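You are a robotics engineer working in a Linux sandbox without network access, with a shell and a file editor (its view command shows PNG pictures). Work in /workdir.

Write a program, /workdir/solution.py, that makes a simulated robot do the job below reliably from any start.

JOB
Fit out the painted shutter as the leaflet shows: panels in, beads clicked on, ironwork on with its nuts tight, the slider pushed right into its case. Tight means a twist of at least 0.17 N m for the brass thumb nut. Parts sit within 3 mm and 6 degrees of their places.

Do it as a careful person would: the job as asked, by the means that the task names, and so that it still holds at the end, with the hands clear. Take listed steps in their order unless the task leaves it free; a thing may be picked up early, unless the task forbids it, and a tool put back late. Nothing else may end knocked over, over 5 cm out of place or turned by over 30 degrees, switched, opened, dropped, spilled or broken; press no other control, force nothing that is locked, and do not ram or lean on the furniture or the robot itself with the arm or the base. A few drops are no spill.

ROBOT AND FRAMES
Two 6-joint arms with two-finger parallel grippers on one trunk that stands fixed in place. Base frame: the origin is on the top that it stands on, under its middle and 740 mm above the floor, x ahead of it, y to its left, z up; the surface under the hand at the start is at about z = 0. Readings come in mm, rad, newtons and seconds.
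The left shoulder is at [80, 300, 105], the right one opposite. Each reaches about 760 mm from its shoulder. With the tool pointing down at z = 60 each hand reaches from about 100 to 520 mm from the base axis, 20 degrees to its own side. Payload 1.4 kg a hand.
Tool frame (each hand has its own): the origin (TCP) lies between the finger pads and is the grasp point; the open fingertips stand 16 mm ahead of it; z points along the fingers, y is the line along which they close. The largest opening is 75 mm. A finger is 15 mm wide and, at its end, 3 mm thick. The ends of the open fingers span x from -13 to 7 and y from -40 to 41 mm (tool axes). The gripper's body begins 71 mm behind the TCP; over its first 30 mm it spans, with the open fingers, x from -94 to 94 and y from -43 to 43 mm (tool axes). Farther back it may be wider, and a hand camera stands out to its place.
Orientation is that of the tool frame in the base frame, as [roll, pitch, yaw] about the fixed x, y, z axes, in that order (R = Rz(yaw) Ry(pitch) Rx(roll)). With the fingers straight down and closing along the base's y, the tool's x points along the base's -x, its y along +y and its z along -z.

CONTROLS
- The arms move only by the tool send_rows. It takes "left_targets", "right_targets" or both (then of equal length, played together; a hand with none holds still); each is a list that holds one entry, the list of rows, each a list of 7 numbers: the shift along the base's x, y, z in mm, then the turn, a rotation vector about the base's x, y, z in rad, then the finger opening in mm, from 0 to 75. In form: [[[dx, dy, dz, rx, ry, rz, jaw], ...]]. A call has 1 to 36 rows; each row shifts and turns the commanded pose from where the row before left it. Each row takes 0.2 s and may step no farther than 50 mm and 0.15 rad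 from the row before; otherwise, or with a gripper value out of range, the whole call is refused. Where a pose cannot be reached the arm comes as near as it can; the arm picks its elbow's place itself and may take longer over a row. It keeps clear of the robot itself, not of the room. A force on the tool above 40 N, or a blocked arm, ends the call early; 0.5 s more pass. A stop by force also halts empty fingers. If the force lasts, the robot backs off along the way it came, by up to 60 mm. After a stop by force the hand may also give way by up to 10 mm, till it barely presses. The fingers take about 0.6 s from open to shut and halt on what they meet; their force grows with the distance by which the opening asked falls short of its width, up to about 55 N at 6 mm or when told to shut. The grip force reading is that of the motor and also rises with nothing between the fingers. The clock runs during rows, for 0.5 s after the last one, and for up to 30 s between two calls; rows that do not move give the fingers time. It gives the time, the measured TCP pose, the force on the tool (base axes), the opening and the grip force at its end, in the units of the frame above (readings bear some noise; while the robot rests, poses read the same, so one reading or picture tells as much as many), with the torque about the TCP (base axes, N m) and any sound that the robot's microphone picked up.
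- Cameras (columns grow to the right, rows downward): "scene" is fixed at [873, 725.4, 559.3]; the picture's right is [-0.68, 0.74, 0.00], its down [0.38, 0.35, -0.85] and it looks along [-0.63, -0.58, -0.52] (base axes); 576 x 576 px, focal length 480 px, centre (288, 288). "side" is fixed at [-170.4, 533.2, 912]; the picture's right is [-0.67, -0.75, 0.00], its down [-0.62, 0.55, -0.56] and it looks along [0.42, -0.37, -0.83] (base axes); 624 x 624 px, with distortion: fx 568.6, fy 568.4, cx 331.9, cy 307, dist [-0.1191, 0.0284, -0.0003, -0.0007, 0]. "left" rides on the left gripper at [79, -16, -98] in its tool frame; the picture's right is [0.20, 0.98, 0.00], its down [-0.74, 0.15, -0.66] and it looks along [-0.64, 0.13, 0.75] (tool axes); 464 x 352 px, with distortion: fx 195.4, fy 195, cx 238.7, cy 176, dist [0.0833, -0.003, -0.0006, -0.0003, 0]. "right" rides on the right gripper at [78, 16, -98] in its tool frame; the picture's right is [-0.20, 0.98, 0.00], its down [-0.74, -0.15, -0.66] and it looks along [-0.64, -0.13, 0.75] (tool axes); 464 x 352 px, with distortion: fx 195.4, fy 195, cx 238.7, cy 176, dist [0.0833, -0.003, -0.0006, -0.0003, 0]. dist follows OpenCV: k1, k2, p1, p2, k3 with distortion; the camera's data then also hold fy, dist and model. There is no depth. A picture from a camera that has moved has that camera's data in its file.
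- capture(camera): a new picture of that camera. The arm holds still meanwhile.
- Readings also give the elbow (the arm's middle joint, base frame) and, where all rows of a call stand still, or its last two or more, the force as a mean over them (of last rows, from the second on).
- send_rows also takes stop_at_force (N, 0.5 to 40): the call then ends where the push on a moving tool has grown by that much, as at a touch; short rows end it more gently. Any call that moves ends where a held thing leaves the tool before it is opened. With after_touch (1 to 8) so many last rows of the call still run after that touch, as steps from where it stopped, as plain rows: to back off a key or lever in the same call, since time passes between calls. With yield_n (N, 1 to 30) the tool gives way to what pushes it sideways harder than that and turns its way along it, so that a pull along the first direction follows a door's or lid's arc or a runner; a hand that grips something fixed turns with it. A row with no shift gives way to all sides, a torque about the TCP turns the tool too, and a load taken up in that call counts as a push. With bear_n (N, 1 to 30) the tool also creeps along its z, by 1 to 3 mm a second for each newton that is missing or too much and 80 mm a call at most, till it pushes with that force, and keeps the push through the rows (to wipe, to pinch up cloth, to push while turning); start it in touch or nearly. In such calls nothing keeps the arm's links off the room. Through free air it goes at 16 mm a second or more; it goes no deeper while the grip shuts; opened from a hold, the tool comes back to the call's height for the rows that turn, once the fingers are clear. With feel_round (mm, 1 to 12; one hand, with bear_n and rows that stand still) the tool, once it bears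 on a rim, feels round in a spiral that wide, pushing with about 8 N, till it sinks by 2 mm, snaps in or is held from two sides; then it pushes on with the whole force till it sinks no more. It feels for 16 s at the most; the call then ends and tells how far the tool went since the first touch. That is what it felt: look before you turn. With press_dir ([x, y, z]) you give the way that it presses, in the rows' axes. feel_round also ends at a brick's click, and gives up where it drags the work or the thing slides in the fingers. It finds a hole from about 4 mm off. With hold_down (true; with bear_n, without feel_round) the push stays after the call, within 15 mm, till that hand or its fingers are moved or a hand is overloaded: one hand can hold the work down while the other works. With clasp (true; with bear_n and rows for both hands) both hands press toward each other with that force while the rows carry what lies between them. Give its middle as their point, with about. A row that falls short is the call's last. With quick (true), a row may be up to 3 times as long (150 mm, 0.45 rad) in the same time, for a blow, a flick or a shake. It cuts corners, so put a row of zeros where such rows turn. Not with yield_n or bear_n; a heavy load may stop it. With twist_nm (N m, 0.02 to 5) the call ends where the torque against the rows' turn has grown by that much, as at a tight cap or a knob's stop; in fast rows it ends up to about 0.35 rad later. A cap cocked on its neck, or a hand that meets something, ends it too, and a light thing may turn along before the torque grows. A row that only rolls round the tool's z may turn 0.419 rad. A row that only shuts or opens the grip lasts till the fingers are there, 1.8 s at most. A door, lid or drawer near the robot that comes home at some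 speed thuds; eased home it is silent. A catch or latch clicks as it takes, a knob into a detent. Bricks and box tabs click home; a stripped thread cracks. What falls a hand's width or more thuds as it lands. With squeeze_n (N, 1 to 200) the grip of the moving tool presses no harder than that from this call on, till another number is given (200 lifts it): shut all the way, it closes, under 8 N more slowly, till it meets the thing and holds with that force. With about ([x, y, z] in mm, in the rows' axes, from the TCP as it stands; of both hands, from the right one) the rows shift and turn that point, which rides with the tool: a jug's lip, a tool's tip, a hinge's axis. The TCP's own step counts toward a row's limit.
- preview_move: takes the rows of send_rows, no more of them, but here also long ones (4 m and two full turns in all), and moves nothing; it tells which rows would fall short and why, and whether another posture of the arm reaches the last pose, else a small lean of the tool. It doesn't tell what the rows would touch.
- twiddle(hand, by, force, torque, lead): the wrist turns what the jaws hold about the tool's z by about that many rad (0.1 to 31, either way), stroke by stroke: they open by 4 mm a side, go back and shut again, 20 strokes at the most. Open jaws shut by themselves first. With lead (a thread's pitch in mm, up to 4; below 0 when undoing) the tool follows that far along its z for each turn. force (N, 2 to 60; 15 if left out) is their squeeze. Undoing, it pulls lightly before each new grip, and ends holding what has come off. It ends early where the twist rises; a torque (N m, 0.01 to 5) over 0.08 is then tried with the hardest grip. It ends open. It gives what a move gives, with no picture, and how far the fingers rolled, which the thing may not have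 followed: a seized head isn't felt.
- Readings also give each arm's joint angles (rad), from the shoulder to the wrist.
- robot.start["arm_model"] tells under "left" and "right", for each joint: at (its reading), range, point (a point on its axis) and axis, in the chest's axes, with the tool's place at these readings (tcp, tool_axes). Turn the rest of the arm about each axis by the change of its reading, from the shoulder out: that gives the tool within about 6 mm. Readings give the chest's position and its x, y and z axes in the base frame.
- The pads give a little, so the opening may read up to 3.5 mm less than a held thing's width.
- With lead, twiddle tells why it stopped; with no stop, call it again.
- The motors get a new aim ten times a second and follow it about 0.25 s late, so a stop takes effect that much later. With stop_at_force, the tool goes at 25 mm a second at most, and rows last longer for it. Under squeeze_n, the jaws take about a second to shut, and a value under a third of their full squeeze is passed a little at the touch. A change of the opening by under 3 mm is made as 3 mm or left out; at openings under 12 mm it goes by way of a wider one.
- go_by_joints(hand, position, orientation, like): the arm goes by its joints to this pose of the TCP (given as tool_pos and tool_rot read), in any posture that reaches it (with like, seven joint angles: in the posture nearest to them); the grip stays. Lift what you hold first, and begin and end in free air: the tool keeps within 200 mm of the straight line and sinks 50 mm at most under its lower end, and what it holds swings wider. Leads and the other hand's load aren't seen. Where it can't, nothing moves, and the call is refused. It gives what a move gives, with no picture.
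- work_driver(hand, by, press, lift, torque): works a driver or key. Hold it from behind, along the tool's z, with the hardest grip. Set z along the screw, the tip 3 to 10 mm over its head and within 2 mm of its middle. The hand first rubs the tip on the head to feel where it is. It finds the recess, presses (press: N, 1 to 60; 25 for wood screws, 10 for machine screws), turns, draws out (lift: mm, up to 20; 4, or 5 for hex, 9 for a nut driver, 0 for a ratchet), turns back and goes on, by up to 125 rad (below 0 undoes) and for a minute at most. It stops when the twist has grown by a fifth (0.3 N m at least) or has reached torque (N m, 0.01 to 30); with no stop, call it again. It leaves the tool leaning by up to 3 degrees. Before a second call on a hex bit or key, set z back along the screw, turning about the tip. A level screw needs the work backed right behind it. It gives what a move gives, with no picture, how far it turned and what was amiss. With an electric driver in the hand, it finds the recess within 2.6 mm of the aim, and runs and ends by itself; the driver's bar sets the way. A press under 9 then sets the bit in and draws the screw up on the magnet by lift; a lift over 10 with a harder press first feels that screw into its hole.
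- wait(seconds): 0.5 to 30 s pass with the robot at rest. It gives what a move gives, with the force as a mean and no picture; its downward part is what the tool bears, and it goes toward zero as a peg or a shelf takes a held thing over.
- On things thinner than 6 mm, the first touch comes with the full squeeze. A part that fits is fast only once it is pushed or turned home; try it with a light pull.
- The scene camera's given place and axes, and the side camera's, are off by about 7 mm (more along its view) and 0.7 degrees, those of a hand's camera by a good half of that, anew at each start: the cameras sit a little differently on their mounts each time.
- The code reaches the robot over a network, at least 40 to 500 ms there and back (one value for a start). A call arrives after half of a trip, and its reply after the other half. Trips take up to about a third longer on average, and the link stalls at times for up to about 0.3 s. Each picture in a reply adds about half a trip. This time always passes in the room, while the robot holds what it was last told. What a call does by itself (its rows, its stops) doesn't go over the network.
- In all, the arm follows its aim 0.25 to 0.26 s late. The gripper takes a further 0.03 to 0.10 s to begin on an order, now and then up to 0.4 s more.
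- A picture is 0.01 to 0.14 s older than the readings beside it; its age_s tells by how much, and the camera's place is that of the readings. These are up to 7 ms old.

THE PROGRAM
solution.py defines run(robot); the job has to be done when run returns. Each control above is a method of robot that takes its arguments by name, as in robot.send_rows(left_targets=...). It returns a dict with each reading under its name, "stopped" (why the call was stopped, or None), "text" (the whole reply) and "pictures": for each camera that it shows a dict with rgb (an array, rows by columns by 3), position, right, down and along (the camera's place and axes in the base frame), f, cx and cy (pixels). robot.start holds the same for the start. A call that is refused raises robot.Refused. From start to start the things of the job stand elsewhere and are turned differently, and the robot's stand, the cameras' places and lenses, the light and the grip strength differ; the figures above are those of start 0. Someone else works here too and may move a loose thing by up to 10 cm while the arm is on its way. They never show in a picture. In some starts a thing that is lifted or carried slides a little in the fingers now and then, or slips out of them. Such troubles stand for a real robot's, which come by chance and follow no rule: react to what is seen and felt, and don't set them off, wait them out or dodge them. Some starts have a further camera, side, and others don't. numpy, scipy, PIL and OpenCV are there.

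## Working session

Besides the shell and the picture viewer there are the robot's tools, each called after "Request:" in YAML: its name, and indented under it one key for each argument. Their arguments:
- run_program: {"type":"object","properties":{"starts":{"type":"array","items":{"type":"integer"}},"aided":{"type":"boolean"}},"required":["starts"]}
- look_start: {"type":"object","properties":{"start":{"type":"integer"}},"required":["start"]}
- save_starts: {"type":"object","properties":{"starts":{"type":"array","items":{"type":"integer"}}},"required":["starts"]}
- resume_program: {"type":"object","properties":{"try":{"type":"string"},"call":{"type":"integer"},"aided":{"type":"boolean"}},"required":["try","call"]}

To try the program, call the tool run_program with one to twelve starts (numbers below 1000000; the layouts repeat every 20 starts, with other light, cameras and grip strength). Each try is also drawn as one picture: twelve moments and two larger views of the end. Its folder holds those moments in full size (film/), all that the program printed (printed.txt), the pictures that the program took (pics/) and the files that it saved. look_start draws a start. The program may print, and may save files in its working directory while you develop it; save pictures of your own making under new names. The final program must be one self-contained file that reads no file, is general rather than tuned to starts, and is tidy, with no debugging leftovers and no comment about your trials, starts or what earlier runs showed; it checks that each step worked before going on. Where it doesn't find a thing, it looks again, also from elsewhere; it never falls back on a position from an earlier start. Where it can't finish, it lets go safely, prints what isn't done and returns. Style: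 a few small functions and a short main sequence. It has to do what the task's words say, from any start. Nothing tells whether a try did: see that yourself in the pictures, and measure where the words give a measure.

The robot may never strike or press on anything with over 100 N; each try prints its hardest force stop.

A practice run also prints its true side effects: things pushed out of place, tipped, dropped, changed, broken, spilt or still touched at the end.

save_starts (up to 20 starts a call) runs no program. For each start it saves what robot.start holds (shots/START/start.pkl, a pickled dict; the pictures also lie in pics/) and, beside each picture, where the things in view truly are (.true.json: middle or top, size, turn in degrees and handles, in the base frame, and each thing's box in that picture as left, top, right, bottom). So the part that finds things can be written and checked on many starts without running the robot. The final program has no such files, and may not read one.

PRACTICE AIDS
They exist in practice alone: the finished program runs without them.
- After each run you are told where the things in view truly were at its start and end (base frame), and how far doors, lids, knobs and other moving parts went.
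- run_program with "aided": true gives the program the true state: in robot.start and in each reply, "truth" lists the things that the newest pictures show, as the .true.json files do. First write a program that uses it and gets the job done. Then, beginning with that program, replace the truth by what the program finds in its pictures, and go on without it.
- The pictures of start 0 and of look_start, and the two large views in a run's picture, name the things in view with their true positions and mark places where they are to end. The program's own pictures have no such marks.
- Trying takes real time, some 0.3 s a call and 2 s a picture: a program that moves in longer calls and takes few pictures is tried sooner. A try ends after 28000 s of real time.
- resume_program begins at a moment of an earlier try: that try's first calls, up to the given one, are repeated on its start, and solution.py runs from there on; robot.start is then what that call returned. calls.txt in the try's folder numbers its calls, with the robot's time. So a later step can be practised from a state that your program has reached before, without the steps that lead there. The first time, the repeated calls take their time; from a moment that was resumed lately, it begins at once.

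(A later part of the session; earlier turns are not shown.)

```bash
cd /workdir && sed -n 560,1080p solution.py
```

```text
    poses = [shift(0, 0, np.sort(under)[len(under) // 2] - skin[:, 2].min() + shape.corners[:, 2].min()) @ pose]
    if np.ptp(under) > 2:
        lift, a, b = linprog([1, 0, 0], -np.c_[np.ones(len(skin)), (skin - middle)[:, :2]], skin[:, 2] - under,
                             bounds=[(None, None), (-.5, .5), (-.5, .5)]).x
        poses.append(shift(*middle) @ from_vector([0, 0, lift, *np.arctan([b, -a]), 0]) @ shift(*-middle) @ pose)
    return poses


def on_sight_line(view, seen, kind, degrees, roll, parts):
    """Resting poses of a part, so turned and rolled, whose middle the camera sees where it sees a point."""
    shape, sight, poses = SHAPES[kind], view.pose[:3, 3] - seen, []
    for level in (BOARD, 0, 25, 45):
        pose = spot(0, 0, level, degrees) @ laid(kind, roll)
        middle = carry(pose, shape.middle)
        pose = shift(*seen + sight * (middle - seen)[2] / sight[2] - middle) @ pose
        for guess in resting(shape, pose, parts):
            higher = carry(guess, shape.middle)[2] - middle[2]
            guess = shift(*sight[:2] * higher / sight[2], 0) @ guess
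            if abs(higher) < 11 and all(apart(guess, other) > 2 for other in poses):
                poses.append(guess)
    return poses


def inside_score(views, part):
    """From 0 to 1: whether the part's body has its colour and enough of it is in view."""
    mix, score = np.random.default_rng(0), 1.
    for material in set(part.shape.materials) - {STEEL, ANY}:
        points = np.vstack([mix.dirichlet(np.full(len(corners), 1.5 / len(corners)), 60) @ corners
                            for corners, m in part.shape.solids if m == material])
        pixels = [view.pixels(carry(inv(view.pose) @ part.pose, points)) for view in views]
        seen = np.array([view.shows(u) for view, u in zip(views, pixels)])
        colour = np.array([tint(view.colours(u[None])[0]) for view, u in zip(views, pixels)])
        like = np.maximum(likeness(colour, material), shaded(colour, material))
        score *= ramp(seen.mean(1).max(), .1, .4) * ramp((like * seen).sum() / (seen.sum() + 1), .1, .6)
    return score


def refit(views, kind, pose, others):
    """A part that lies about there, fitted and scored. Only several views can tell its height and its slant."""
    part = Part(kind, pose)
    doubt = spread((8, 8, .4), (.3, .3, 8)) if part.level() else spread((8, 8, 2), (5, 5, 8))
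    fit_part(views, part, others, doubt, (5, 3, 3, 2, 2) if kind == "nut" else (8, 5, 3, 2, 2))
    if len(views) > 1:
        fit_part(views, part, others, spread(2, 3), (5, 3, 2, 2))
    buried = ramp(ground(part.core()) - part.core()[:, 2], 4, 10).mean()
    part.score *= inside_score(views, part) * ramp(buried, .45, .2)
    return part


def examine(views, kind, pose, others):
    """The part that best fits the views, of those that lie about there in any of the ways that look much alike."""
    ways = {"hinge": [(degrees, 0) for degrees in (0, 90, 180, 270)], "case": [(0, 0), (180, 0)],
            "long bead": [(0, 0), (0, 90)], "short bead": [(0, 0), (0, 90)],
            "nut": [(0, 0), (0, 180)] + list(itertools.product(range(0, 360, 20), (62, 90)))}
    found, seen = [Part(kind, pose)], carry(pose, SHAPES[kind].middle)
    far = norm(views[0].pose[:3, 3] - seen) > 290
    for degrees, roll in ways.get(kind, [(0, stance(kind, pose))]):
        found += [refit(views, kind, guess, others)
                  for guess in on_sight_line(views[0], seen, kind, heading(pose) + degrees, roll, others)]
        if kind == "nut" and len(views) == 1 and (far or not .2 < max(p.score for p in found) < .68):
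            break
    return max(found, key=lambda p: p.score * (1 if p.pose[2, 2] > .998 else .93))


def coverage(views, shape, point, others):
    """A function that tells, for poses of a shape near a point, how much of its colour they cover in the views."""
    chance, corner = np.random.default_rng(0), np.r_[point[:2] - 140, -10]
    cells = np.moveaxis(np.indices((70, 70, 28)), 0, -1) * 4. + corner
    columns, votes = cells.reshape(-1, 28, 3), []
    buried = (ground(columns[:, 0], others).reshape(70, 70, 1) - cells[..., 2]).clip(-8, 8)
    for view in views:
        there = carry(inv(view.pose), columns)
        pixels, scene = view.pixels(there), scene_of(view, others)
        seen = view.shows(pixels) & np.stack([cast(scene, there[:, k])[0] > .98 for k in range(28)], 1)
        colour, material = tint(view.colours(pixels)), shape.materials[0]
        like = np.maximum(2 * ramp(likeness(colour, material), 0, .5), 1.2 * shaded(colour, material))
        votes.append((seen * (like - 1)).reshape(buried.shape))
    body = np.vstack([chance.dirichlet(np.full(len(c), 1.5 / len(c)), 3000) @ c for c, _ in shape.solids])
    areas = [len(np.unique(np.delete(body, axis, 1) // 3, axis=0)) for axis in range(3)]
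    body = chance.choice(body[np.unique(body // 5, axis=0, return_index=True)[1]], 100)

    def covered(poses):
        points = np.moveaxis(poses[:, :3, :3] @ body.T + poses[:, :3, 3:] - corner[:, None], 1, 0) / 4
        total = -sum(areas) * map_coordinates(buried, points, order=1, cval=8).clip(0).mean(1)
        for view, vote in zip(views, votes):
            sight = unit(view.pose[:3, 3] - poses[:, :3, 3])[:, None] @ poses[:, :3, :3]
            total += abs(sight[:, 0]) @ areas * map_coordinates(vote, points, order=1).mean(1)
        return total

    return covered


def climb(covered, kind, point):
    """Unlike poses of a part near a point that cover much of its colour, found by many random climbs."""
    chance, leads = np.random.default_rng(0), []
    state = np.c_[chance.uniform(-100, 100, (600, 3)) * (1, 1, .25) + (*point[:2], 30), chance.normal(0, (1, 1, 2), (600, 3))]
    poses, scores = np.tile(np.eye(4), (600, 1, 1)), np.full(600, -np.inf)
    for k, step in enumerate(np.geomspace(1.5, .1, 120)):
        tried, moved = state + step * chance.normal(0, spread(12, 20), state.shape), poses.copy()
        moved[:, :3, :3] = Rotation.from_rotvec(tried[:, 3:]).as_matrix()
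        moved[:, :3, 3] = tried[:, :3] - moved[:, :3, :3] @ SHAPES[kind].middle
        score = covered(moved)
        better = score > scores
        state[better], poses[better], scores[better] = tried[better], moved[better], score[better]
        if k == 20:    # all go on from the best spots, each in its own turn
            state[:, :3], scores[:] = chance.choice(state[np.argsort(-scores)[:20], :3], 600), -np.inf
    for pose in poses[np.argsort(-scores)[:300]]:
        if len(leads) < 16 and all(apart(nearest_alike(kind, pose, lead), lead) > 16 for lead in leads):
            leads.append(pose)
    return leads


def tumbled(views, last, others):
    """Ways, at any slant, in which a part may lie near where it last was, that explain the views well."""
    kind, shape, chance = last.kind, last.shape, np.random.default_rng(0)
    covered = coverage([view.without(others, shape.materials[0]) for view in views], shape, last.middle(), others)
    leads, centred = climb(covered, kind, last.middle()), shift(*-shape.middle)

    def fitted(pose):
        pose = fit_part(views, Part(kind, pose), others, spread(8, 16), (10, 10, 8, 6, 6, 4)).pose
        part = refit(views, kind, pose, others)
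        part.score *= ramp(covered(part.pose[None])[0] / max(covered(leads[0][None])[0], 1), .15, .5)
        part.score *= .7 if part.pose[2, 2] < 0 and kind not in ROLLS else 1    # flat parts seldom turn over
        return part

    def propped(degrees, slant):
        pose = spot(*carry(leads[0], shape.middle), degrees) @ from_vector([0, 0, 0, *slant]) @ centred
        skin = carry(pose, shape.skin)
        return shift(0, 0, (ground(skin, others) - skin[:, 2]).max().clip(0, 10)) @ pose

    leads += [leads[0] @ inv(centred) @ spot(0, 0, 0, degrees) @ centred @ rolled(kind, roll)
              for degrees in range(0, 360, 90) for roll in (0, 180)]
    found = list(map(fitted, leads))
    for degrees in sorted(range(-180, 180, 20), key=abs):    # its shadow may have misled the climbs as to its turn
        if max(p.score for p in found) < .6:
            found += [fitted(propped(heading(last.pose) + degrees, slant)) for slant in box((-.4, 0, .4), (-.3, 0, .3), [0])]
    best = max(found, key=lambda p: p.score)
    return [best] + [fitted(best.pose @ from_vector(d)) for d in chance.normal(0, spread(3, 5), (10, 6))]


def plan_layers(view, kind, roll, middle, half, fitted):
    """For each material of a part: how much the view from above looks like it, and the part's low solids of it."""
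    layers = []
    for material in set(SHAPES[kind].materials) - {ANY}:
        solids = [carry(laid(kind, roll), corners) for corners, m in SHAPES[kind].solids if m == material]
        height = solids[0][:, 2].mean()
        colour, seen, _ = top_view(view.without(fitted, material), middle[:2], half, middle[2] + height + 1, 2)
        layers.append((likeness(colour, material) * seen, [c for c in solids if c[:, 2].mean() < height + 12]))
    return layers


def detect(view, kind, middle, half, fitted):
    """Loose parts of one kind that the view shows on or near a level square, best first."""
    found = []
    for roll in (0, *ROLLS[kind]) if kind in ("handle", "slider") else [0]:
        layers = plan_layers(view, kind, roll, middle, half, fitted)
        angles = range(0, 1 if kind == "nut" else 180 if kind in TWO_WAY and not roll else 360, 6)
        if min(image.sum() for image, _ in layers) > 20:
            poses = [spot(*np.add(middle, (x - half, y - half, 0)), degrees) @ laid(kind, roll)
                     for _, x, y, degrees in best_matches(layers, angles, 2, 12, .25, 3 if roll else 6)]
            found += [examine([view], kind, pose, fitted) for pose in poses if pose[0, 3] < 300]
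    return sorted((p for p in found if p.pose[0, 3] < 260), key=lambda p: -p.score)


# ---------------------------------------------------------------- arms

DOWN = np.diag([-1., 1, -1, 1])                        # the tool with its fingers straight down
FLANGE = shift(-44, 0, -166.25) @ DOWN                 # the tool as seen from the wrist
LOW = np.array([-2.4, -1.5, -1.0, -3.05, -1.5, -2.04])
HIGH = np.array([2.4, 2.0, 1.45, -.06, 1.5, 2.04])
# The left hand's finger outlines as its camera sees them, each from its root outside over the tip to the inside.
FINGERS = np.array([[[5.3, -25.7, -59.5], [5.4, -25.6, -54.7], [5.3, -8.1, -12.7], [4.9, -3.5, 14.1],
                     [4.6, -.8, 16.3], [-11.4, -.4, 9.3], [-50.5, -2.8, -35.5]],
                    [[3.3, 24.5, -65.6], [5.0, 22.6, -49.4], [5.3, 6.9, -12.4], [5.1, 2.0, 15.3],
                     [3.9, 0, 16.0], [-6.6, -1.5, 12.4], [-49.4, 1.7, -32.4]]])
# Errors of an arm: its foot, joint zeros, sag, the tool's seat, and what holds near the last look alone.
ERRORS = np.r_[spread((20, 20, 5), (1, 1, 3.5)), np.radians([2.5] * 4 + [5] + [.8] * 5), spread(1, .3), spread(.8, .2)]
LOCAL = slice(22, 28)
# Added doubts for a view that fits badly, each with its price: the model fails near there, or the board has been pushed.
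MISTRUST = [(np.r_[np.zeros(22), spread(8, 2)], .08), (np.r_[spread((30, 30, 0), (0, 0, 4)), np.zeros(22)], .1)]


def forward(a):
    """The tool's pose, from the arm's foot, at joint angles a."""
    return (turn(2, a[0]) @ shift(20, 0, 105) @ turn(1, a[1]) @ shift(0, 0, 264) @ turn(1, a[2]) @ shift(245, 0, 60)
            @ turn(1, a[3]) @ shift(0, 0, -74) @ turn(0, a[4]) @ turn(2, a[5]) @ FLANGE)


def inverse(tool):
    """Joint angles for tool poses given from the arm's foot; out of reach the elbow is past its limit."""
    x, y, up, _ = np.moveaxis(tool @ inv(FLANGE), (-2, -1), (0, 1))
    swing, forearm = np.arctan2(y[3], x[3]), np.hypot(245, 60)
    out, aside = np.cos(swing) * x + np.sin(swing) * y, np.cos(swing) * y - np.sin(swing) * x
    pitch = np.arctan2(out[2], up[2])
    r, z = out[3] - 20 + 74 * np.sin(pitch), up[3] - 105 + 74 * np.cos(pitch)
    bend = np.arccos(np.clip((r * r + z * z - 264 ** 2 - forearm ** 2) / (2 * 264 * forearm), -1, 1))
    shoulder = np.arctan2(r, z) - np.arctan2(forearm * np.sin(bend), 264 + forearm * np.cos(bend))
    elbow = bend - np.arctan2(245, 60)
    return np.stack([swing, shoulder, elbow, pitch - shoulder - elbow, -np.arcsin(np.clip(aside[2], -1, 1)),
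                     np.arctan2(aside[0], aside[1])], -1)


TUCKED = inverse(shift(270, 0, 200) @ turn(1, -.26) @ DOWN)


def stretch(a):
    """From 0 to 1: how near the arm is to being straight, where its model no longer holds well."""
    return ramp(a[..., 2], -.55, -.95)


def joint_path(corners, step=.12):
    """Joint angles in even steps from the first corner through the others."""
    path = []
    for a, b in zip(corners, corners[1:]):
        count = int(max(np.abs(b - a).max() / step, norm(forward(a)[:3, 3] - forward(b)[:3, 3]) / (290 * step))) + 1
        path += [a + (b - a) * (k + 1) / count for k in range(count)]
    return path


def routes(arm, start, goal):
    """Ways for the tool from one pose to another: straight, then level at several heights, then more and more drawn in."""
    a, b = inverse(start), inverse(goal)
    straight = [start, *map(forward, joint_path([a, b]))]
    for lift in (None, 0, 12, 25):
        heights = np.linspace(start[2, 3], goal[2, 3], len(straight))
        route = [shift(0, 0, (z if lift is None else heights.max() + lift) - T[2, 3]) @ T for z, T in zip(heights, straight)]
        if arm.slack(inverse(np.array(route))).min() > min(0, arm.slack(a) - .001):
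            yield route[1:] if lift is None else route + [goal]
    for tuck in (0, .1, .2, .35, .6, 1):
        corners = [a, *(end + tuck * (TUCKED - end) * (0, 1, 1, 1, 1, 0) for end in (a, b)), b]
        yield list(map(forward, joint_path(corners)))


def between(A, B, t):
    T = shift(*(A[:3, 3] + t * (B[:3, 3] - A[:3, 3])))
    T[:3, :3] = A[:3, :3] @ from_vector(t * to_vector(inv(A) @ B))[:3, :3]
    return T


def rows_through(poses, jaw):
    return [[*map(float, B[:3, 3] - A[:3, 3]), *map(float, to_vector(B @ inv(A))[3:].round(9)), jaw]
            for A, B in zip(poses, poses[1:])]


class Arm:
    """One arm with its hand camera. Its methods take and give true poses, in shutter axes."""

    def __init__(self, robot, name, sounds):
        self.robot, self.name, self.sounds, self.side = robot, name, sounds, 1 if name == "left" else -1
        self.foot = shift(60, 300 * self.side, 0)           # in the robot's axes
        self.stand = self.foot                              # in shutter axes, once the shutter is found
        self.errors, self.doubt = np.zeros(len(ERRORS)), np.diag(ERRORS ** 2)
        self.reply, self.jaw, self.parked, self.other = robot.start, 75., False, None
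        self.held = self.grasp = self.taken = None          # the part in the hand, the grip and its first pose there
        self.lost = None                                    # the kind and the last pose of a part that slipped out
        self.shunned, self.previewed = [], {}               # tool poses that went wrong, and those asked about
        self.knocks = 0                                     # hard stops in this step; each makes the arm slower
        self.strokes = {}                                   # for each tilt, the tool poses that turn the next nut
        self.looked_from, self.gains = self.reading(), 1
        self.mount = self.given_mount = inv(self.foot @ self.reading()) @ View(robot.start["pictures"][name]).pose

    def read(self, what):
        return self.reply[f"{self.name}_{what}"]

    def reading(self):
        T = shift(*self.read("tool_pos"))
        T[:3, :3] = Rotation.from_euler("xyz", self.read("tool_rot")).as_matrix()
        return inv(self.foot) @ T

    def true(self, reading, errors=None):
        """Where the tool is when it reads so."""
        e, a = self.errors if errors is None else errors, inverse(reading)
        upper, fore, hand = np.sin(a[1]), np.cos(a[1] + a[2]), np.sin(a[1:4].sum())
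        sag = [0, e[11] * upper + e[12] * fore, e[13] * fore, e[14] * hand, e[15] * np.sin(a[4]), 0]
        bent = forward(a + np.r_[0, e[6:11]] + sag) @ inv(forward(a)) @ reading
        return self.stand @ from_vector(e[:6]) @ bent @ from_vector(e[16:22] + e[LOCAL])

    def tool(self):
        return self.true(self.reading())

    def aim(self, goal):
        """The reading at which the tool is at the goal."""
        reading = inv(self.stand @ from_vector(self.errors[:6])) @ goal
        for _ in range(3):
            reading = reading @ inv(self.true(reading)) @ goal
        return reading

    def call(self, control, **arguments):
        self.parked = False
        try:
            self.reply = getattr(self.robot, control)(**arguments)
        except self.robot.Refused as refusal:
            raise Trouble(f"a move was refused: {refusal}")
        self.sounds.add(str(self.reply.get("heard", "")))
        self.knocks += any(words in str(self.reply["stopped"]) for words in ("passed its limit", "blocked"))
        if self.held and self.read("gripper_width") < self.grasp.width - 6:
            self.held, self.lost = None, (self.held.kind, self.tool() @ self.held.pose)
            raise Trouble("it slipped out of the fingers")
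        return self.reply

    def play(self, readings, jaw=None, rest=0, origin=None, **options):
        """Moves on through these readings, from the present one unless told otherwise. Returns why it stopped early."""
        self.jaw = self.jaw if jaw is None else float(min(jaw, 75))
        poses = [self.reading() if origin is None else origin]
        for goal in readings:
            step, start = to_vector(inv(poses[-1]) @ goal), poses[-1]
            count = int(max(norm(step[:3]) / 40 * (1 + self.knocks), norm(step[3:]) / (.4 if "quick" in options else .14))) + 1
            poses += [between(start, goal, (k + 1) / count) for k in range(count)]
        rows = rows_through(poses + poses[-1:] * rest, self.jaw)
        for first in range(0, len(rows), 36):
            if self.call("send_rows", **{self.name + "_targets": [rows[first:first + 36]]}, **options)["stopped"]:
                break
        return self.reply["stopped"]

    def angles(self, goals):
        """Roughly, the joint readings at which the tool is at the goals."""
        return inverse(inv(self.stand @ from_vector(self.errors[:6])) @ goals) - np.r_[0, self.errors[6:11]]

    def slack(self, angles):
        """How far, in rad, joint readings are from the nearest limit; these bind both the read and the true angles."""
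        zeros = np.r_[0, self.errors[6:11]]
        return np.minimum(angles + zeros.clip(max=0) - LOW, HIGH - angles - zeros.clip(0)).min(-1)

    def reaches(self, goal):
        """Whether the arm gets to a goal without meeting the robot; asked near the feet, with the other arm parked."""
        out, key = (goal - self.stand)[:2, 3], tuple(np.rint(goal[:3] * (30, 30, 30, .3)).flat)
        near = min(norm((T - arm.stand)[:2, 3]) for T in (goal, goal @ shift(0, 0, -80)) for arm in (self, self.other))
        if self.other.parked and near < 215 and key not in self.previewed:
            end = inverse(self.aim(shift(*-4 * unit(out), 0) @ goal))
            path = joint_path([inverse(self.reading()), np.r_[end[0], TUCKED[1:5], end[5]], end], .35)
            rows = rows_through([self.reading(), *map(forward, path)], 75.)
            self.previewed[key] = "every row is in reach" in self.robot.preview_move(**{self.name + "_targets": [rows]})
        return self.previewed.get(key, True)

    def give_up(self, goal, why):
        """Ends a step, and has the planner prefer another tool pose next time."""
        self.shunned.append(goal)
        raise Trouble(why)

    def leaned(self, goal):
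        """The goal, leaned outward as little as brings it within reach."""
        x, y = goal[:2, 3] - self.stand[:2, 3]
        pivot = spot(*goal[:3, 3], np.degrees(np.arctan2(y, x)))
        choices = np.array([pivot @ turn(1, -lean) @ inv(pivot) @ goal for lean in np.arange(0, .9, .02)])
        return choices[self.slack(self.angles(choices)).clip(max=.03).argmax()]

    def move(self, goal, **options):
        return self.play([self.aim(goal)], **options)

    def grip(self, opening):
        self.play([], opening, rest=1)
        return self.read("gripper_width")

    def press(self, way, newtons, **options):
        """Bears on something in a direction."""
        way = unit((self.aim(shift(*10 * way) @ self.tool()) - self.reading())[:3, 3])
        self.play([], rest=6, bear_n=newtons, press_dir=way.tolist(), **options)

    def settle(self, goal, within=.7, tries=5, **options):
        """Creeps up to a goal in free air, against the joints' friction."""
        for _ in range(tries):
            if apart(self.tool(), goal) < within or self.move(goal, rest=1, **options):
                break

    def fingers(self, width):
        return (FINGERS + np.array([[[0, -width / 2, 0]], [[0, width / 2, 0]]])) * (1, self.side, 1)

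    def capture(self):
        """A picture that knows the arm's reading and the hand's opening."""
        view = View(self.robot.capture(camera=self.name)["pictures"][self.name])
        view.rgb *= self.gains
        view.reading, view.width = inv(self.foot) @ view.pose @ inv(self.given_mount), self.read("gripper_width")
        return view

    def mask_hand(self, view):
        hand = np.zeros(view.free.shape, np.uint8)
        for u in view.pixels(carry(inv(self.mount), self.fingers(view.width))):
            cv2.fillPoly(hand, [np.rint(np.vstack([u, (u[-1, 0], 400), (u[0, 0], 400)])).astype(np.int32)], 1)
        hand[int(u[-1, 1]) - 15:] = 1
        view.free &= cv2.dilate(hand, np.ones((7, 7))) == 0

    def calibrate_mount(self, views):
        """Finds the camera's true place on the hand from the open fingers' outlines."""
        ends = self.fingers(75)
        edge = np.repeat(range(6), (6, 25, 14, 1, 4, 25))
        t = np.concatenate([(np.arange(n) + .5) / n for n in np.bincount(edge)])[:, None]
        points = (ends[:, edge] * (1 - t) + ends[:, edge + 1] * t).reshape(-1, 3)
        tangents = ((ends[:, edge + 1] - ends[:, edge]) * np.array([-1, 1])[:, None, None] * self.side).reshape(-1, 3)
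        sides, prior = np.tile((ANY, BLACK), (len(points), 1)), np.diag(spread((3, 3, 6), .4) ** -2)

        def seen(d):
            back = inv(self.given_mount @ from_vector(d))
            return carry(back, points), *views[0].normals(carry(back, points), tangents @ back[:3, :3].T)

        def contrast(d):
            there, normal, _ = seen(d)
            pixels = views[0].pixels(there) + np.array([-3, 3])[:, None, None] * normal
            return sum(-np.diff(tint(view.colours(pixels))[..., 0], axis=0).clip(-.2, 0).mean() for view in views)

        d = max((np.r_[xyz, 0, 0, 0.] for xyz in box(range(-9, 10, 3), range(-9, 10, 3), range(-20, 21, 4))), key=contrast)
        for reach in (8, 6, 4, 3, 2, 2):
            there, normal, moves = seen(d)
            jacobian, H, g = -np.c_[moves, np.cross(there, moves)], prior.copy(), -prior @ d
            for view in views:
                offset, merit = find_edges(view, view.pixels(there), normal, sides, reach)
                weight = 4 / len(views) * merit / (1 + (4 * offset / reach) ** 2)
                H += jacobian.T @ (jacobian * weight[:, None])
                g += jacobian.T @ (weight * offset)
            d = d + np.linalg.solve(H, g)
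        self.mount = self.given_mount @ from_vector(d)

    def fade(self, view):
        """Forgets what was local to the last look, the more the farther this one is from it."""
        keep = .9 * np.exp(-norm(to_vector(inv(self.looked_from) @ view.reading) * (1, 1, 1, 200, 200, 200)) / 60)
        far, last = stretch(inverse(view.reading)), self.errors[LOCAL]
        fresh = np.diag(ERRORS[LOCAL] * (1 + 7 * far * bool(self.held))) ** 2 + np.outer(last, last)
        self.errors[LOCAL] *= keep
        self.doubt[LOCAL] *= keep
        self.doubt[:, LOCAL] *= keep
        self.doubt[LOCAL, LOCAL] += fresh * (1 - keep ** 2)
        self.looked_from = view.reading

    def absorb(self, view, parts, rough):
        """Fits a view and folds the camera pose that it shows into the arm's errors, as a Kalman filter.

        While the model is still rough, the fit starts from many poses. Returns how well the view fits.
        """
        expected = view.pose = self.true(view.reading) @ self.mount
        jacobian = np.array([to_vector(inv(expected) @ self.true(view.reading, self.errors + d) @ self.mount)
                             for d in np.eye(len(ERRORS)) * 1e-5]).T / 1e-5
        before, fits = jacobian @ self.doubt @ jacobian.T, []
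        rough = bool(rough or np.trace(before[:3, :3]) > 20)
        for view.pose in camera_guesses(view, before) if rough else [expected]:
            after, agreement = fit_camera(view, expected, before, parts, (14, 10, 7) * rough + (8, 5, 3, 2, 2))
            miss = to_vector(inv(expected) @ view.pose)
            fits.append((agreement - .06 * bool(fits) - miss @ inv(before) @ miss / 400, after, view.pose))
            if fits[-1][0] > .62:
                break
        agreement, after, view.pose = max(fits, key=lambda fit: fit[0])
        gain, errors = self.doubt @ jacobian.T @ inv(before), self.errors
        for _ in range(3):
            miss = to_vector(inv(self.true(view.reading) @ self.mount) @ view.pose)
            self.errors = errors + gain @ (miss + jacobian @ (self.errors - errors))
        self.doubt = self.doubt - gain @ (before - after) @ gain.T
        return agreement

    def learn(self, view, parts, rough=False):
        """Refines the arm's model by a view; one that fits badly is tried again, trusting the model less."""
        self.fade(view)
        errors, doubt, outcomes = self.errors, self.doubt, []
        for mistrust, price in [(0 * ERRORS, 0)] + MISTRUST:
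            self.errors, self.doubt = errors, doubt + np.diag(mistrust ** 2)
            outcomes.append((self.absorb(view, parts, rough) - price, self.errors, self.doubt, view.pose))
            if rough or outcomes[0][0] > .55:
                break
        agreement, self.errors, self.doubt, view.pose = max(outcomes, key=lambda outcome: outcome[0])
        return agreement

    def calibrate(self, views, order):
        """Fits the arm's model afresh to views of the shutter, taken in this order. Tells whether they agree."""
        self.errors, self.doubt = np.zeros(len(ERRORS)), np.diag(ERRORS ** 2)
        self.calibrate_mount(views)
        for view in views:
            self.mask_hand(view)
        agreements = [self.learn(views[k], [], rough=True) for k in order]
        if min(agreements[:2]) < .5:
            return False
        self.gains = white_balance(views)
        for view in views:
            view.rgb *= self.gains
        return True


# ---------------------------------------------------------------- planning

# The leaflet on its stand behind the board, and the wall at the bench's end.
ROOM = Shape([(np.vstack([box((240, 440), (-245, 245), [0]), box([340], (-245, 245), [290])]), ANY),
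              (box((-900, 900), (-900, -765), (0, 900)), ANY)])
# The arms' feet and the camera mast, in the robot's axes.
TRUNK = Shape([(rod((60, y, 0), (60, y, 170), 48), ANY) for y in (300, -300)]
              + [(box((25, 97), (y - 102, y + 102), (0, 8)), ANY) for y in (300, -300)]
              + [(rod((0, 0, 0), (0, 0, 55), 55), ANY), (rod((0, 0, 0), (0, 0, 600), 25), ANY)])
LANDMARKS = np.vstack([box((-125, 0, 125), range(-200, 201, 100), [TOP]), box((-150, 229), (-449, 449), [BOARD])])

RELAY = 2.5      # the cost of setting a part down on its way
CRAMPED = 4      # the cost of a grip where the hand grazes something
SLIDE = 122      # how far outside its place the slider starts
# Ways to push a bead along: the degrees by which the pad faces off the wall, the fingers' opening and the cost.
SHOVES = [(20, 56, 0), (40, 34, .7), (65, 26, 1.5), (0, 0, 3)]
# A part that is let go this many degrees from a stance topples into it.
LEAN = {"long bead": 30, "short bead": 30, "handle": 28, "nut": 14, "slider": 13}


class Grip:
    """A way to hold a part: the pads' place, the tool's turn and tilt when the part is rolled so, and the width held.

    A makeshift grip serves to move a part, but not to fit it.
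    """

    def __init__(self, point, roll, degrees, tilt, width, cost, makeshift):
        self.tilt, self.makeshift = tilt, makeshift
        self.pose = (shift(*point) @ turn(0, -np.radians(roll)) @ spot(0, 0, 0, degrees) @ turn(1, -np.radians(tilt))
                     @ DOWN @ shift(0, 0, -9))
        self.width, self.opening = width, width + (9 if makeshift else 12)
        self.cost = cost + (tilt / (50 if abs(roll) > 30 else 30)) ** 2


def grips(point, turns, width, cost=0., tilts=range(-20, 41, 5), roll=0, makeshift=False):
    return [Grip(point, roll, degrees, tilt, width, cost, makeshift) for degrees in turns for tilt in tilts]


ALONG, ACROSS, WIDE = (0, 180), (90, 270), range(-45, 46, 5)
# Tilts for turning a nut, with their costs: the nearer the wrist is to being over it, the less the arm has to swing.
TURNING = {-20: 5, -10: 3, 0: 1.2, 10: 0, 20: 0, 30: 1}


def bead_grips(end):
    """Grips on a bead's middle, in each stance; for tight spots also ones near its ends and leaning aside."""
    ways = []
    for y, z, width, roll in ((0, 10.5, 18, 0), (9.5, 7, 14, 90), (-9.5, 7, 14, -90), (0, -1, 18, 180)):
        ways += grips((0, y, z), ALONG, width, roll=roll)
```

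```bash
cd /workdir && sed -n 1080,1480p solution.py
```

```text
        ways += grips((0, y, z), ALONG, width, roll=roll)
        for x, lean in itertools.product((0, end, -end), (0, 12, -12)):
            ways += grips((x, y, z if roll else z + 2), ALONG, width, 1 + abs(lean) / 15, WIDE[::3], roll + lean, True)
    return ways


GRIPS = {"panel": grips((0, 0, 20), ALONG, 40) + grips((0, 0, 20), ACROSS, 60, .3),
         "long bead": bead_grips(52),
         "short bead": bead_grips(33),
         "hinge": (grips((0, 29.6, 11), ACROSS, 51) + grips((0, 29.6, 11.7), ALONG, 15, .7, range(-20, 16, 5))
                   + grips((0, 29.6, 12.4), ALONG, 15, tilts=range(0, 41, 5), makeshift=True)
                   + grips((0, 27, 9.8), [90], 51, 1, range(-10, 31, 10), -50, True)),
         "case": grips((5, 0, 14), ALONG, 17),
         "handle": (grips((0, 0, 33), ALONG, 10) + grips((28, 0, 30), ALONG, 10, 1) + grips((-28, 0, 30), ALONG, 10, 1)
                    + grips((0, 3, 36.3), ALONG, 10, tilts=WIDE, roll=102)),
         "nut": ([g for tilt, cost in TURNING.items() for g in grips((0, 0, 15), range(0, 360, 20), 24, cost, [tilt])]
                 + grips((0, 0, 15), range(0, 360, 20), 24, tilts=(-20, 0), makeshift=True)
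                 + grips((0, 1, 13.8), ACROSS, 24, tilts=WIDE, roll=90)
                 + grips((0, 2, 9.8), ALONG, 20, 1, WIDE, 90)
                 + grips((0, 0, 9), ACROSS, 24, tilts=WIDE, roll=180)
                 + grips((0, 0, 9), (0, 30, 60, 120, 150, 180, 210, 240, 300, 330), 24, tilts=[0], roll=180)),
         "slider": (grips((-41.5, 0, 28), range(0, 360, 30), 15.5, tilts=(0, 10, 20, 30))
                    + grips((-41.5, 2, 26.5), ACROSS, 15.5, tilts=WIDE, roll=82)
                    + grips((-41.5, -2, 26.5), ACROSS, 15.5, tilts=WIDE, roll=-82))}


# A finger at several heights z of the tool: how far it reaches back along x, and how thick it is.
SECTIONS = ((13, -6, 3), (7, -12, 4.5), (0, -20, 6), (-12, -31, 8), (-30, -48, 15), (-52, -55, 25))
FINGER = Shape([(np.vstack([box((5, back), (0, thick), [z]) for z, back, thick in some]), BLACK)
                for some in (SECTIONS[:4], SECTIONS[3:])])


def hand_points(opening):
    """Points (x, y, z, radius) that cover the fingers, the hand, its camera and the wrist, in tool axes."""
    points = [(x, s * (opening / 2 + t), z, 0) for z, back, thick in SECTIONS for x in np.linspace(5, back, 3)
              for t in (0, thick) for s in (1, -1)]
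    points += [(x, y, -83, 13) for x in np.linspace(opening / 3 - 108, 0, 4) for y in (-40, 0, 40)]
    return np.array(points + [(79, 16, -98, 20), (79, -16, -98, 20), (-44, 0, -130, 45)])


def clearance(arm, tool, opening, parts, load=None):
    """Least distance of the hand, the wrist and a part in the hand from all else."""
    hand = hand_points(opening)
    wrist = tool @ inv(FLANGE) @ turn(2, -arm.angles(tool)[5])
    points = np.vstack([carry(tool, hand[:, :3]), carry(wrist, [(55, 0, 0), (0, 0, 74)])])
    radii = np.r_[hand[:, 3], 50, 50]
    if load:
        points = np.vstack([points, carry(tool @ load.pose, load.shape.skin)])
        radii = np.r_[radii, np.zeros(len(load.shape.skin))]
    things = [(SHUTTER, np.eye(4)), (ROOM, np.eye(4)), (TRUNK, arm.stand @ inv(arm.foot))]
    near = [(p.shape, p.pose) for p in parts if norm(p.pose[:3, 3] - tool[:3, 3]) < p.shape.radius + 130]
    gaps = [(shape.distance(carry(inv(pose), points)) - radii).min() for shape, pose in things + near]
    if near:
        x, y, z = carry(inv(tool), np.vstack([carry(pose, shape.skin) for shape, pose in near])).T
        gaps.append(FINGER.distance(np.c_[x, abs(y) - opening / 2, z]).min())
    return min(gaps)


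def reach_cost(arm, tools):
    """0 where tool poses, and those a little above them, are well within reach; more toward its limits."""
    there, above = arm.angles(tools), arm.angles(shift(0, 0, 20) @ tools)
    spare = np.minimum(arm.slack(there), arm.slack(above))
    return np.where(spare > .015, 2 * ramp(spare, .15, .015) ** 2 + 5 * stretch(above), np.inf)


def sight_cost(arm, tools):
    """1 where the hand's camera, at these tool poses, sees no landmark to tell its place by; else 0."""
    x, y, z, _ = np.moveaxis(inv(tools @ arm.mount) @ np.c_[LANDMARKS, np.ones(len(LANDMARKS))].T, -2, 0)
    return 1 - ((abs(x) < z) & (y > -.8 * z) & (y < .35 * z)).any(-1)


def room_cost(arm, tool, opening, parts):
    gap = clearance(arm, shift(0, 0, 6) @ tool, opening, parts)
    cost = CRAMPED * ramp(gap, 6, 0) + 20 * ramp(gap, 0, -10) + 2 * sum(apart(tool, bad) < 12 for bad in arm.shunned)
    return cost if arm.reaches(tool) else np.inf


def cheapest(choices, extra):
    """The least (cost, choice) of such pairs after a dearer reckoning adds extra(*choice) to each."""
    best = np.inf, None
    for cost, choice in sorted(choices, key=lambda pair: pair[0]):
        if cost >= best[0]:
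            break
        best = min(best, (cost + extra(*choice), choice), key=lambda pair: pair[0])
    return best


def stroke(arm, place, tilt, parts):
    """The longest run of tool poses, turning clockwise, along which a hand so tilted can turn a nut on its stud."""
    facing, runs = spot(*place[:3, 3], np.degrees(np.arctan2(*(place - arm.stand)[1::-1, 3]))), [[]]
    for grip in grips((0, 0, 18), range(140, -141, -7), 24, tilts=[tilt]):
        tool = facing @ grip.pose
        above = arm.angles(shift(0, 0, 15) @ tool)
        if (arm.slack(above) > .06 and stretch(above) < .25
                and clearance(arm, tool, 34, parts) > 1 and arm.reaches(tool)):
            runs[-1].append(tool)
        else:
            runs.append([])
    return max((run for run in runs if len(run) > 4), key=len, default=[])


def stroke_cost(run, tools):
    """The cost of putting a nut on with these tool poses: the more of the run is left from there, the less."""
    alike = np.einsum("aij,bij->ab", tools[:, :3, :3], np.reshape(run, (-1, 4, 4))[:, :3, :3]) > 2.994
    return np.where(alike, 40 / np.arange(len(run), 0, -1), np.inf).min(1, initial=np.inf)


def transfer(arms, kind, source, places, parts, final=False):
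    """The cheapest way (cost, (arm, grip, pose)) for one hand to bring a part from a pose to one of some places."""
    ways = [g for g in GRIPS[kind] if source[2] @ g.pose[:, 2] < -.65
            and places[0][2] @ g.pose[:, 2] < (-.7 if final else -.2) and not (final and g.makeshift)]
    poses, choices = np.array([g.pose for g in ways]), []
    for arm in arms if ways else []:
        take = reach_cost(arm, source @ poses) + sight_cost(arm, source @ poses)
        take += [g.cost + 6 * (abs(source[2] @ g.pose[:, 1]) > .5) for g in ways]
        if take.min() == np.inf:
            continue
        for pose in places:
            cost = take + reach_cost(arm, pose @ poses) + sight_cost(arm, pose @ poses)
            if final and kind == "short bead":    # it has little play between the long ones, and a long reach is shaky
                cost += 4 * ramp(norm((pose - arm.stand)[:2, 3]), 460, 500)
            if final and kind == "slider":
                cost += reach_cost(arm, pose @ shift(SLIDE, 0, 0) @ poses)
            if final and kind == "nut":
                cost += np.min([stroke_cost(run, pose @ poses) for run in arm.strokes.values()], 0)
            choices += [(c, (arm, g, pose)) for c, g in zip(cost, ways) if c < np.inf]
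    return cheapest(choices, lambda arm, g, pose: sum(room_cost(arm, p @ g.pose, g.opening, parts) for p in (source, pose)))


def shove(arms, bead, parts):
    """The cheapest way (cost, (arm, tool poses, opening)) for a finger's pad to push a bead's end aslant, off a wall."""
    corners, choices = carry(bead.pose, bead.shape.corners), []
    floor = corners[:, 2].min()
    for arm, end, side, (degrees, opening, cost) in itertools.product(arms, (0, 180), (1, -1), SHOVES):
        along = spot(*bead.middle()[:2], floor + 19, heading(bead.pose) + end)
        length, width, _ = carry(inv(along), corners).max(0)
        hand = spot(0, side * degrees / 20, 0, side * degrees) @ spot(opening / 2, 5 * side, 0, 90 * side) @ DOWN
        tools = np.array([arm.leaned(along @ shift(x - length, (y - width) * side, 0) @ hand)
                          for x, y in ((-8, 3.5), (0, 3.5), (48, 30))])
        blocked = np.cumsum(abs(ground(carry(along, box(length + np.arange(5, 55, 5), [0], [0])), parts) - floor) > 3) > 0
        choices.append((reach_cost(arm, tools).max() + blocked.mean() + cost, (arm, tools, opening)))

    def cramp(arm, tools, opening):
        return room_cost(arm, shift(0, 0, -5) @ tools[0], opening, parts) + room_cost(arm, tools[-1], opening, parts) / 10

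    return cheapest(choices, cramp)


def free_spots(arms, kind, roll, parts, margin=2):
    """Level places, clear of all else and away from the arms' feet, where a part can lie in a stance."""
    corners = carry(laid(kind, roll), SHAPES[kind].corners)
    low, high = corners.min(0) - margin, corners.max(0) + margin
    sole = box(*(np.linspace(low[i], high[i], int((high[i] - low[i]) / 7) + 2) for i in (0, 1)), [3])
    things = [(p.shape, p.pose) for p in parts] + [(TRUNK, arms[0].stand @ inv(arms[0].foot))]
    for x, y in itertools.product((-215, -185, -90, 0, 90, 180), range(-400, 401, 40)):
        if min(norm(arm.stand[:2, 3] - (x, y)) for arm in arms) < 190:
            continue
        z = ground(np.array([[x, y, 0.]]))[0]
        for degrees in [0] if kind == "nut" else range(0, 180, 45):
            above = carry(spot(x, y, z, degrees), sole)
            if (SHUTTER.distance(above - (0, 0, 4)).max() < 0 and SHUTTER.distance(above).min() > 1.5
                    and all(thing.distance(carry(inv(there), np.vstack([above, above + 24 * UP]))).min() > 12
                            for thing, there in things)):
                yield from (spot(x, y, z, degrees + more) for more in range(0, 360, 45 if kind == "nut" else 180))


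def toppling(kind, roll):
    """The next stance on the way to upright, and the roll at which the part is let go to fall into it."""
    toward = 90 if roll == 180 else 0
    return toward, toward + np.sign(roll) * LEAN.get(kind, 0)


def plan(arms, part, place, parts):
    """The next move (cost, (arm, grip, pose)) for a part: to its place, or first to a spot on the way there."""
    kind, roll, others = part.kind, stance(part.kind, part.pose), [p for p in parts if p is not part]

    def onward(ground_pose, lying):
        source, (toward, held_at) = ground_pose @ laid(kind, lying), toppling(kind, lying)
        if lying:
            cost = transfer(arms, kind, source, [ground_pose @ laid(kind, held_at)], others)[0]
            return cost + RELAY + onward(ground_pose, toward)
        return min(transfer(arms, kind, source, variants(kind, place), others, True)[0], 2 * RELAY if roll else np.inf)

    for arm in arms if kind == "nut" else []:
        arm.strokes = {tilt: stroke(arm, place, tilt, others) for tilt in TURNING}
    if entered(kind, part.pose, place):
        return transfer(arms, kind, part.pose, [min(variants(kind, place), key=lambda p: apart(p, part.pose))], others, True)
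    best = transfer(arms, kind, part.pose, variants(kind, place), others, True)
    slant = np.degrees(np.arctan2(*part.pose[2, 1:3]))
    for lying, held_at, enough in (*toppling(kind, roll), RELAY), (roll, roll or slant / 2, 12):
        moves = []
        for pose in free_spots(arms, kind, lying, others, 8 if roll or "bead" in kind else 2) if best[0] > enough else []:
            cost, move = transfer(arms, kind, part.pose, [pose @ laid(kind, held_at)], others)
            way = sum(norm((pose - end)[:2, 3]) for end in (part.pose, place))
            moves.append((cost + RELAY + way / 1000, (move, pose)))
        cost, choice = cheapest(moves, lambda _, pose: onward(pose, lying))
        if cost < best[0]:
            best = cost, choice[0]
    return best


# ---------------------------------------------------------------- the job

# What the left hand looks at to see its side of the bench; mirrored for the right.
SIGHTS = [(120, 440), (150, 220), (40, 60), (-90, 0), (-150, 200), (-20, 320), (-130, 460)]
LEVELS = (BOARD, TOP + 8)    # about where loose parts lie: beside the shutter or on it
# Where a part that has caught is tried next: mm along the tool's x and y, and degrees about its z.
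PECKS = [(0, 0, 0), (0, 0, 0), (1.7, 0, 0), (-1.7, 0, 0), (0, 1.3, .4), (0, -1.3, -.4)]
# Degrees by which a part that is held by a round piece may turn about the tool's x and z.
WOBBLE = {"handle": (3, .3), "slider": (.7, 2.5)}
TIGHT = .23      # N m, with a margin for the wrist's friction


def track(view, arm, parts):
    """Finds the held part in the hand: near where it was taken, unless it has clearly slid."""
    tool, (roll, yaw) = view.pose @ inv(arm.mount), WOBBLE.get(arm.held.kind, (.7, .7))

    def fitted(slides, doubt, reaches):
        guesses = [Part(arm.held.kind, tool @ shift(x, 0, z) @ turn(1, a) @ arm.taken) for x, z, a in slides]
        return [fit_part([view], guess, parts, doubt, reaches, tool @ shift(0, 0, 9)) for guess in guesses]

    def merit(part):
        moved = to_vector(inv(tool) @ part.pose @ inv(arm.taken))
        return part.score - .03 * norm(moved[:3]) - .5 * norm(moved[3:])

    fits = fitted([(0, 0, 0), (2.2, 0, 0), (-2.2, 0, 0), (0, 2.2, 0), (0, -2.2, 0)],
                  spread((1.2, .3, .6), (roll, 1.5, yaw)), (5, 3, 2, 2))
    if max(fits, key=merit).score < .5:
        fits += fitted([(0, 0, 0), (0, 6, 0), (8, 0, 0), (-8, 0, 0), (0, 2, .2), (0, 2, -.2)],
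                       spread((4, .3, 3), (roll, 6, yaw)), (10, 7, 5, 3, 2, 2))
    best = max(fits, key=merit)
    arm.held.pose, arm.held.score = inv(tool) @ best.pose, best.score
    if best.score > max(fits[0].score + .15, .4):
        arm.taken = arm.held.pose


def has_rolled(view, arm, parts):
    """Whether the held hinge has rolled about its knuckle, which lets the hand sink as if the hinge went on."""
    knuckle = shift(0, 29.6, 7.6)
    poses = [view.pose @ inv(arm.mount) @ arm.held.pose @ knuckle @ turn(0, -a) @ inv(knuckle) for a in np.arange(0, .6, .07)]
    fits = [fit_part([view], Part("hinge", pose), parts, spread(1.5, 2)) for pose in poses]
    return max(fits, key=lambda p: p.score).pose[2, 2] < np.cos(.12)


def twist(arm):
    return arm.read("moment")[2]


def twist_withstood(arm):
    """Grips the nut and twists it harder and harder; tells whether the wrist's torque shows that it is tight."""
    arm.play([], 0, rest=1, squeeze_n=200)
    origin, torques = arm.reading(), []
    while len(torques) < 16 and arm.read("gripper_width") > 18:
        arm.play([origin @ inv(arm.grasp.pose) @ turn(2, -.03) @ arm.grasp.pose], rest=1, origin=origin)
        torques.append(twist(arm))
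        if len(torques) > 2 and np.mean(torques[-2:]) > TIGHT + .04:
            return True
        if len(torques) == 4 and np.mean(torques[1:]) < .09:
            break
    return len(torques) == 16 and np.mean(torques[-4:]) > TIGHT


class Job:
    def __init__(self, robot):
        self.robot, self.parts, self.sounds = robot, [], set()
        self.arms = [Arm(robot, name, self.sounds) for name in ("left", "right")]
        self.arms[1].other, self.arms[0].other = self.arms
        self.working, self.pecks = self.arms[1], None

    def loose(self, kind):
        return [p for p in self.parts if p.kind == kind and not p.fitted]

    def fitted(self):
        return [p for p in self.parts if p.fitted]

    def clicked(self):
        return any("snap" in sound for sound in self.sounds)

    def others(self, part):
        return [p for p in self.parts if p is not part]

    def unlisted(self, part):
        """Whether what is seen is neither a part on the list, nor a better seen one of its colour, nor the robot."""
        alike = [p for p in self.parts
                 if p.kind == part.kind or p.shape.materials[0] == part.shape.materials[0] and p.score > part.score + .15]
        return not any(p.overlaps(part) for p in alike) and not self.robots_foot(part)

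    def robots_foot(self, part):
        """Whether what seems to be ironwork is one of the robot's dark feet."""
        skin = carry(self.working.foot @ inv(self.working.stand) @ part.pose, part.shape.skin)
        return part.shape.materials[0] == BLACK and np.median(TRUNK.distance(skin * (1, 1, 0))) < 8

    # ------------------------------------------------------------ getting about

    def swing(self, arm, goal, jaw=None):
        """Goes to a pose by the lowest route that keeps clear of things."""
        ends, opening = (arm.reading(), arm.aim(goal)), max(arm.read("gripper_width"), jaw or 0)

        def gap(reading):
            return clearance(arm, arm.true(reading), opening, self.parts, arm.held)

        enough, ways = min(14, gap(ends[0]) - 1, gap(ends[1]) - 1), []
        for route in routes(arm, *ends):
            ways.append((min(gap(between(A, B, t)) for A, B in zip([ends[0]] + route, route) for t in (.5, 1)), route))
            if ways[-1][0] >= enough:
                break
        stopped = arm.play(max(ways, key=lambda way: way[0])[1], jaw)
        if stopped:
            raise Trouble(stopped)
        arm.settle(goal, 4, 2)

    def park(self, arm):
        self.swing(arm, arm.stand @ spot(0, 0, 0, 35 * arm.side) @ shift(210, 0, 150) @ turn(1, -.1) @ DOWN)
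        arm.parked = True

    def travel(self, arm, goal, jaw=None):
        if not arm.other.parked:
            self.park(arm.other)
        self.working = arm
        self.swing(arm, arm.leaned(goal), jaw)

    def rise(self, arm, height):
        arm.settle(arm.leaned(shift(0, 0, height) @ arm.tool()), 4, 3)

    # ------------------------------------------------------------ looking

    def look(self, arm):
        """Takes a picture, and refines the arm's model and the held part's pose by it."""
        view = arm.capture()
        arm.mask_hand(view)
        arm.learn(view, self.parts + ([Part(arm.held.kind, arm.tool() @ arm.held.pose)] if arm.held else []))
        if arm.held:
            track(view, arm, self.parts)
        return view

    def stations(self, arm, roll=0):
        """Tool poses from which this hand sees its side of the bench."""
        for x, y in SIGHTS:
            x, y, _ = carry(inv(arm.stand), (x, y * arm.side, 0))
            radius = np.clip(np.hypot(x, y) - 70, 165, 430)
            tilt = np.clip((np.hypot(x, y) - radius - 25) / 250, -.2, .35)
            yield arm.stand @ turn(2, np.arctan2(y, x)) @ spot(radius, 0, 175, roll) @ turn(1, -tilt) @ DOWN

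    def look_around(self, point):
        """Views of a spot from three sides, by the nearer hand."""
        arm = min(self.arms, key=lambda a: abs(norm(a.stand[:2, 3] - point[:2]) - 250))
        radial, views = np.degrees(np.arctan2(*(point - arm.stand[:3, 3])[1::-1])), []
        for roll in (70, 0, -70):
            poses = [spot(*point[:2], height, radial + share * roll) @ shift(out, 0, 0) @ turn(1, -tilt) @ DOWN
                     for share in (1, .5) for height in (105, 140)
                     for out, tilt in ((-45, .25), (-10, 0), (40, -.2), (-120, .45), (-200, .6))]
            poses = sorted((p for p in poses if arm.slack(arm.angles(p)) > .05), key=lambda p: stretch(arm.angles(p)) > .2)
            pose = next((p for p in poses if clearance(arm, p, 75, self.parts) > 20), None)
            if pose is not None:
                self.travel(arm, pose, 75)
                views.append(self.look(arm))
        return views or [self.look(arm)]

    def scan(self, view, kinds, level=BOARD):
        """Takes the loose parts in view into the list; of those that overlap or are too many, the better seen stay."""
        kept = self.fitted()
        middle = np.r_[view.pose[:2, 3] + 180 * view.pose[:2, 2], level]
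        found = [p for kind in kinds for p in detect(view, kind, middle, 270, kept)
                 if p.whole and p.score > .5 and not self.robots_foot(p)]
        for part in found:
            part.sure = part.score > .62 and part.pose[2, 2] > .998
            if "bead" in part.kind:
                part.pose = nearest_alike(part.kind, part.pose, spot(0, 0, 0, heading(part.pose)))
        for part in sorted(found + [p for p in self.parts if not p.fitted], key=lambda p: -p.score - p.shape.radius / 400):
            if sum(p.kind == part.kind for p in kept) < len(STEPS[part.kind]) and not any(part.overlaps(p) for p in kept):
                kept.append(part)
        self.parts = kept

    def locate(self, kind, guess):
        """Studies from several sides how a part that is not on the list lies, at or near a guessed pose."""
        fallen = Part(kind, resting(SHAPES[kind], guess, self.parts)[0])
        views, leads = self.look_around(fallen.middle()), []
        seen = [(p, view) for view in views for level in LEVELS
                for p in detect(view, kind, (*fallen.middle()[:2], level), 170, self.fitted())]
        for part, view in sorted(seen, key=lambda pair: -pair[0].score):
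            if self.unlisted(part) and all(norm(part.middle() - p.middle()) > 4 for p, _ in leads):
                leads.append((part, view))
        found = [examine([view] + [v for v in views if v is not view], kind, part.pose, self.parts)
                 for part, view in leads[:3] + [(fallen, views[0])]]
        part = max(filter(self.unlisted, found), key=lambda p: p.score, default=fallen)
        if part.score < .66:    # it may lean on something
            found = [refit(views, kind, part.pose @ rolled(kind, roll), self.parts) for roll in range(30, 360, 30)]
            found = [p for p in found + tumbled(views, fallen, self.parts) if kind in ROLLS or p.pose[2, 2] > 0]
            part = max([part, *filter(self.unlisted, found)], key=lambda p: p.score - .04 * (p is not part))
        if part.score > .36:
            part.pose = (nearest_alike(kind, part.pose, guess) if "bead" in kind
                         else max(variants(kind, part.pose), key=lambda pose: pose[2, 1]))    # rolled as its stances are
            part.sure = part.studied = True
            self.parts.append(part)

    def search(self, kind):
        """Looks over the whole bench, in more and more ways, till a loose part of this kind is found."""
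        for roll, arm in itertools.product((65, -65, 0), sorted(self.arms, key=lambda a: a is not self.working)):
            for pose in self.stations(arm, roll):
                self.travel(arm, pose, 75)
                view = self.look(arm)
```

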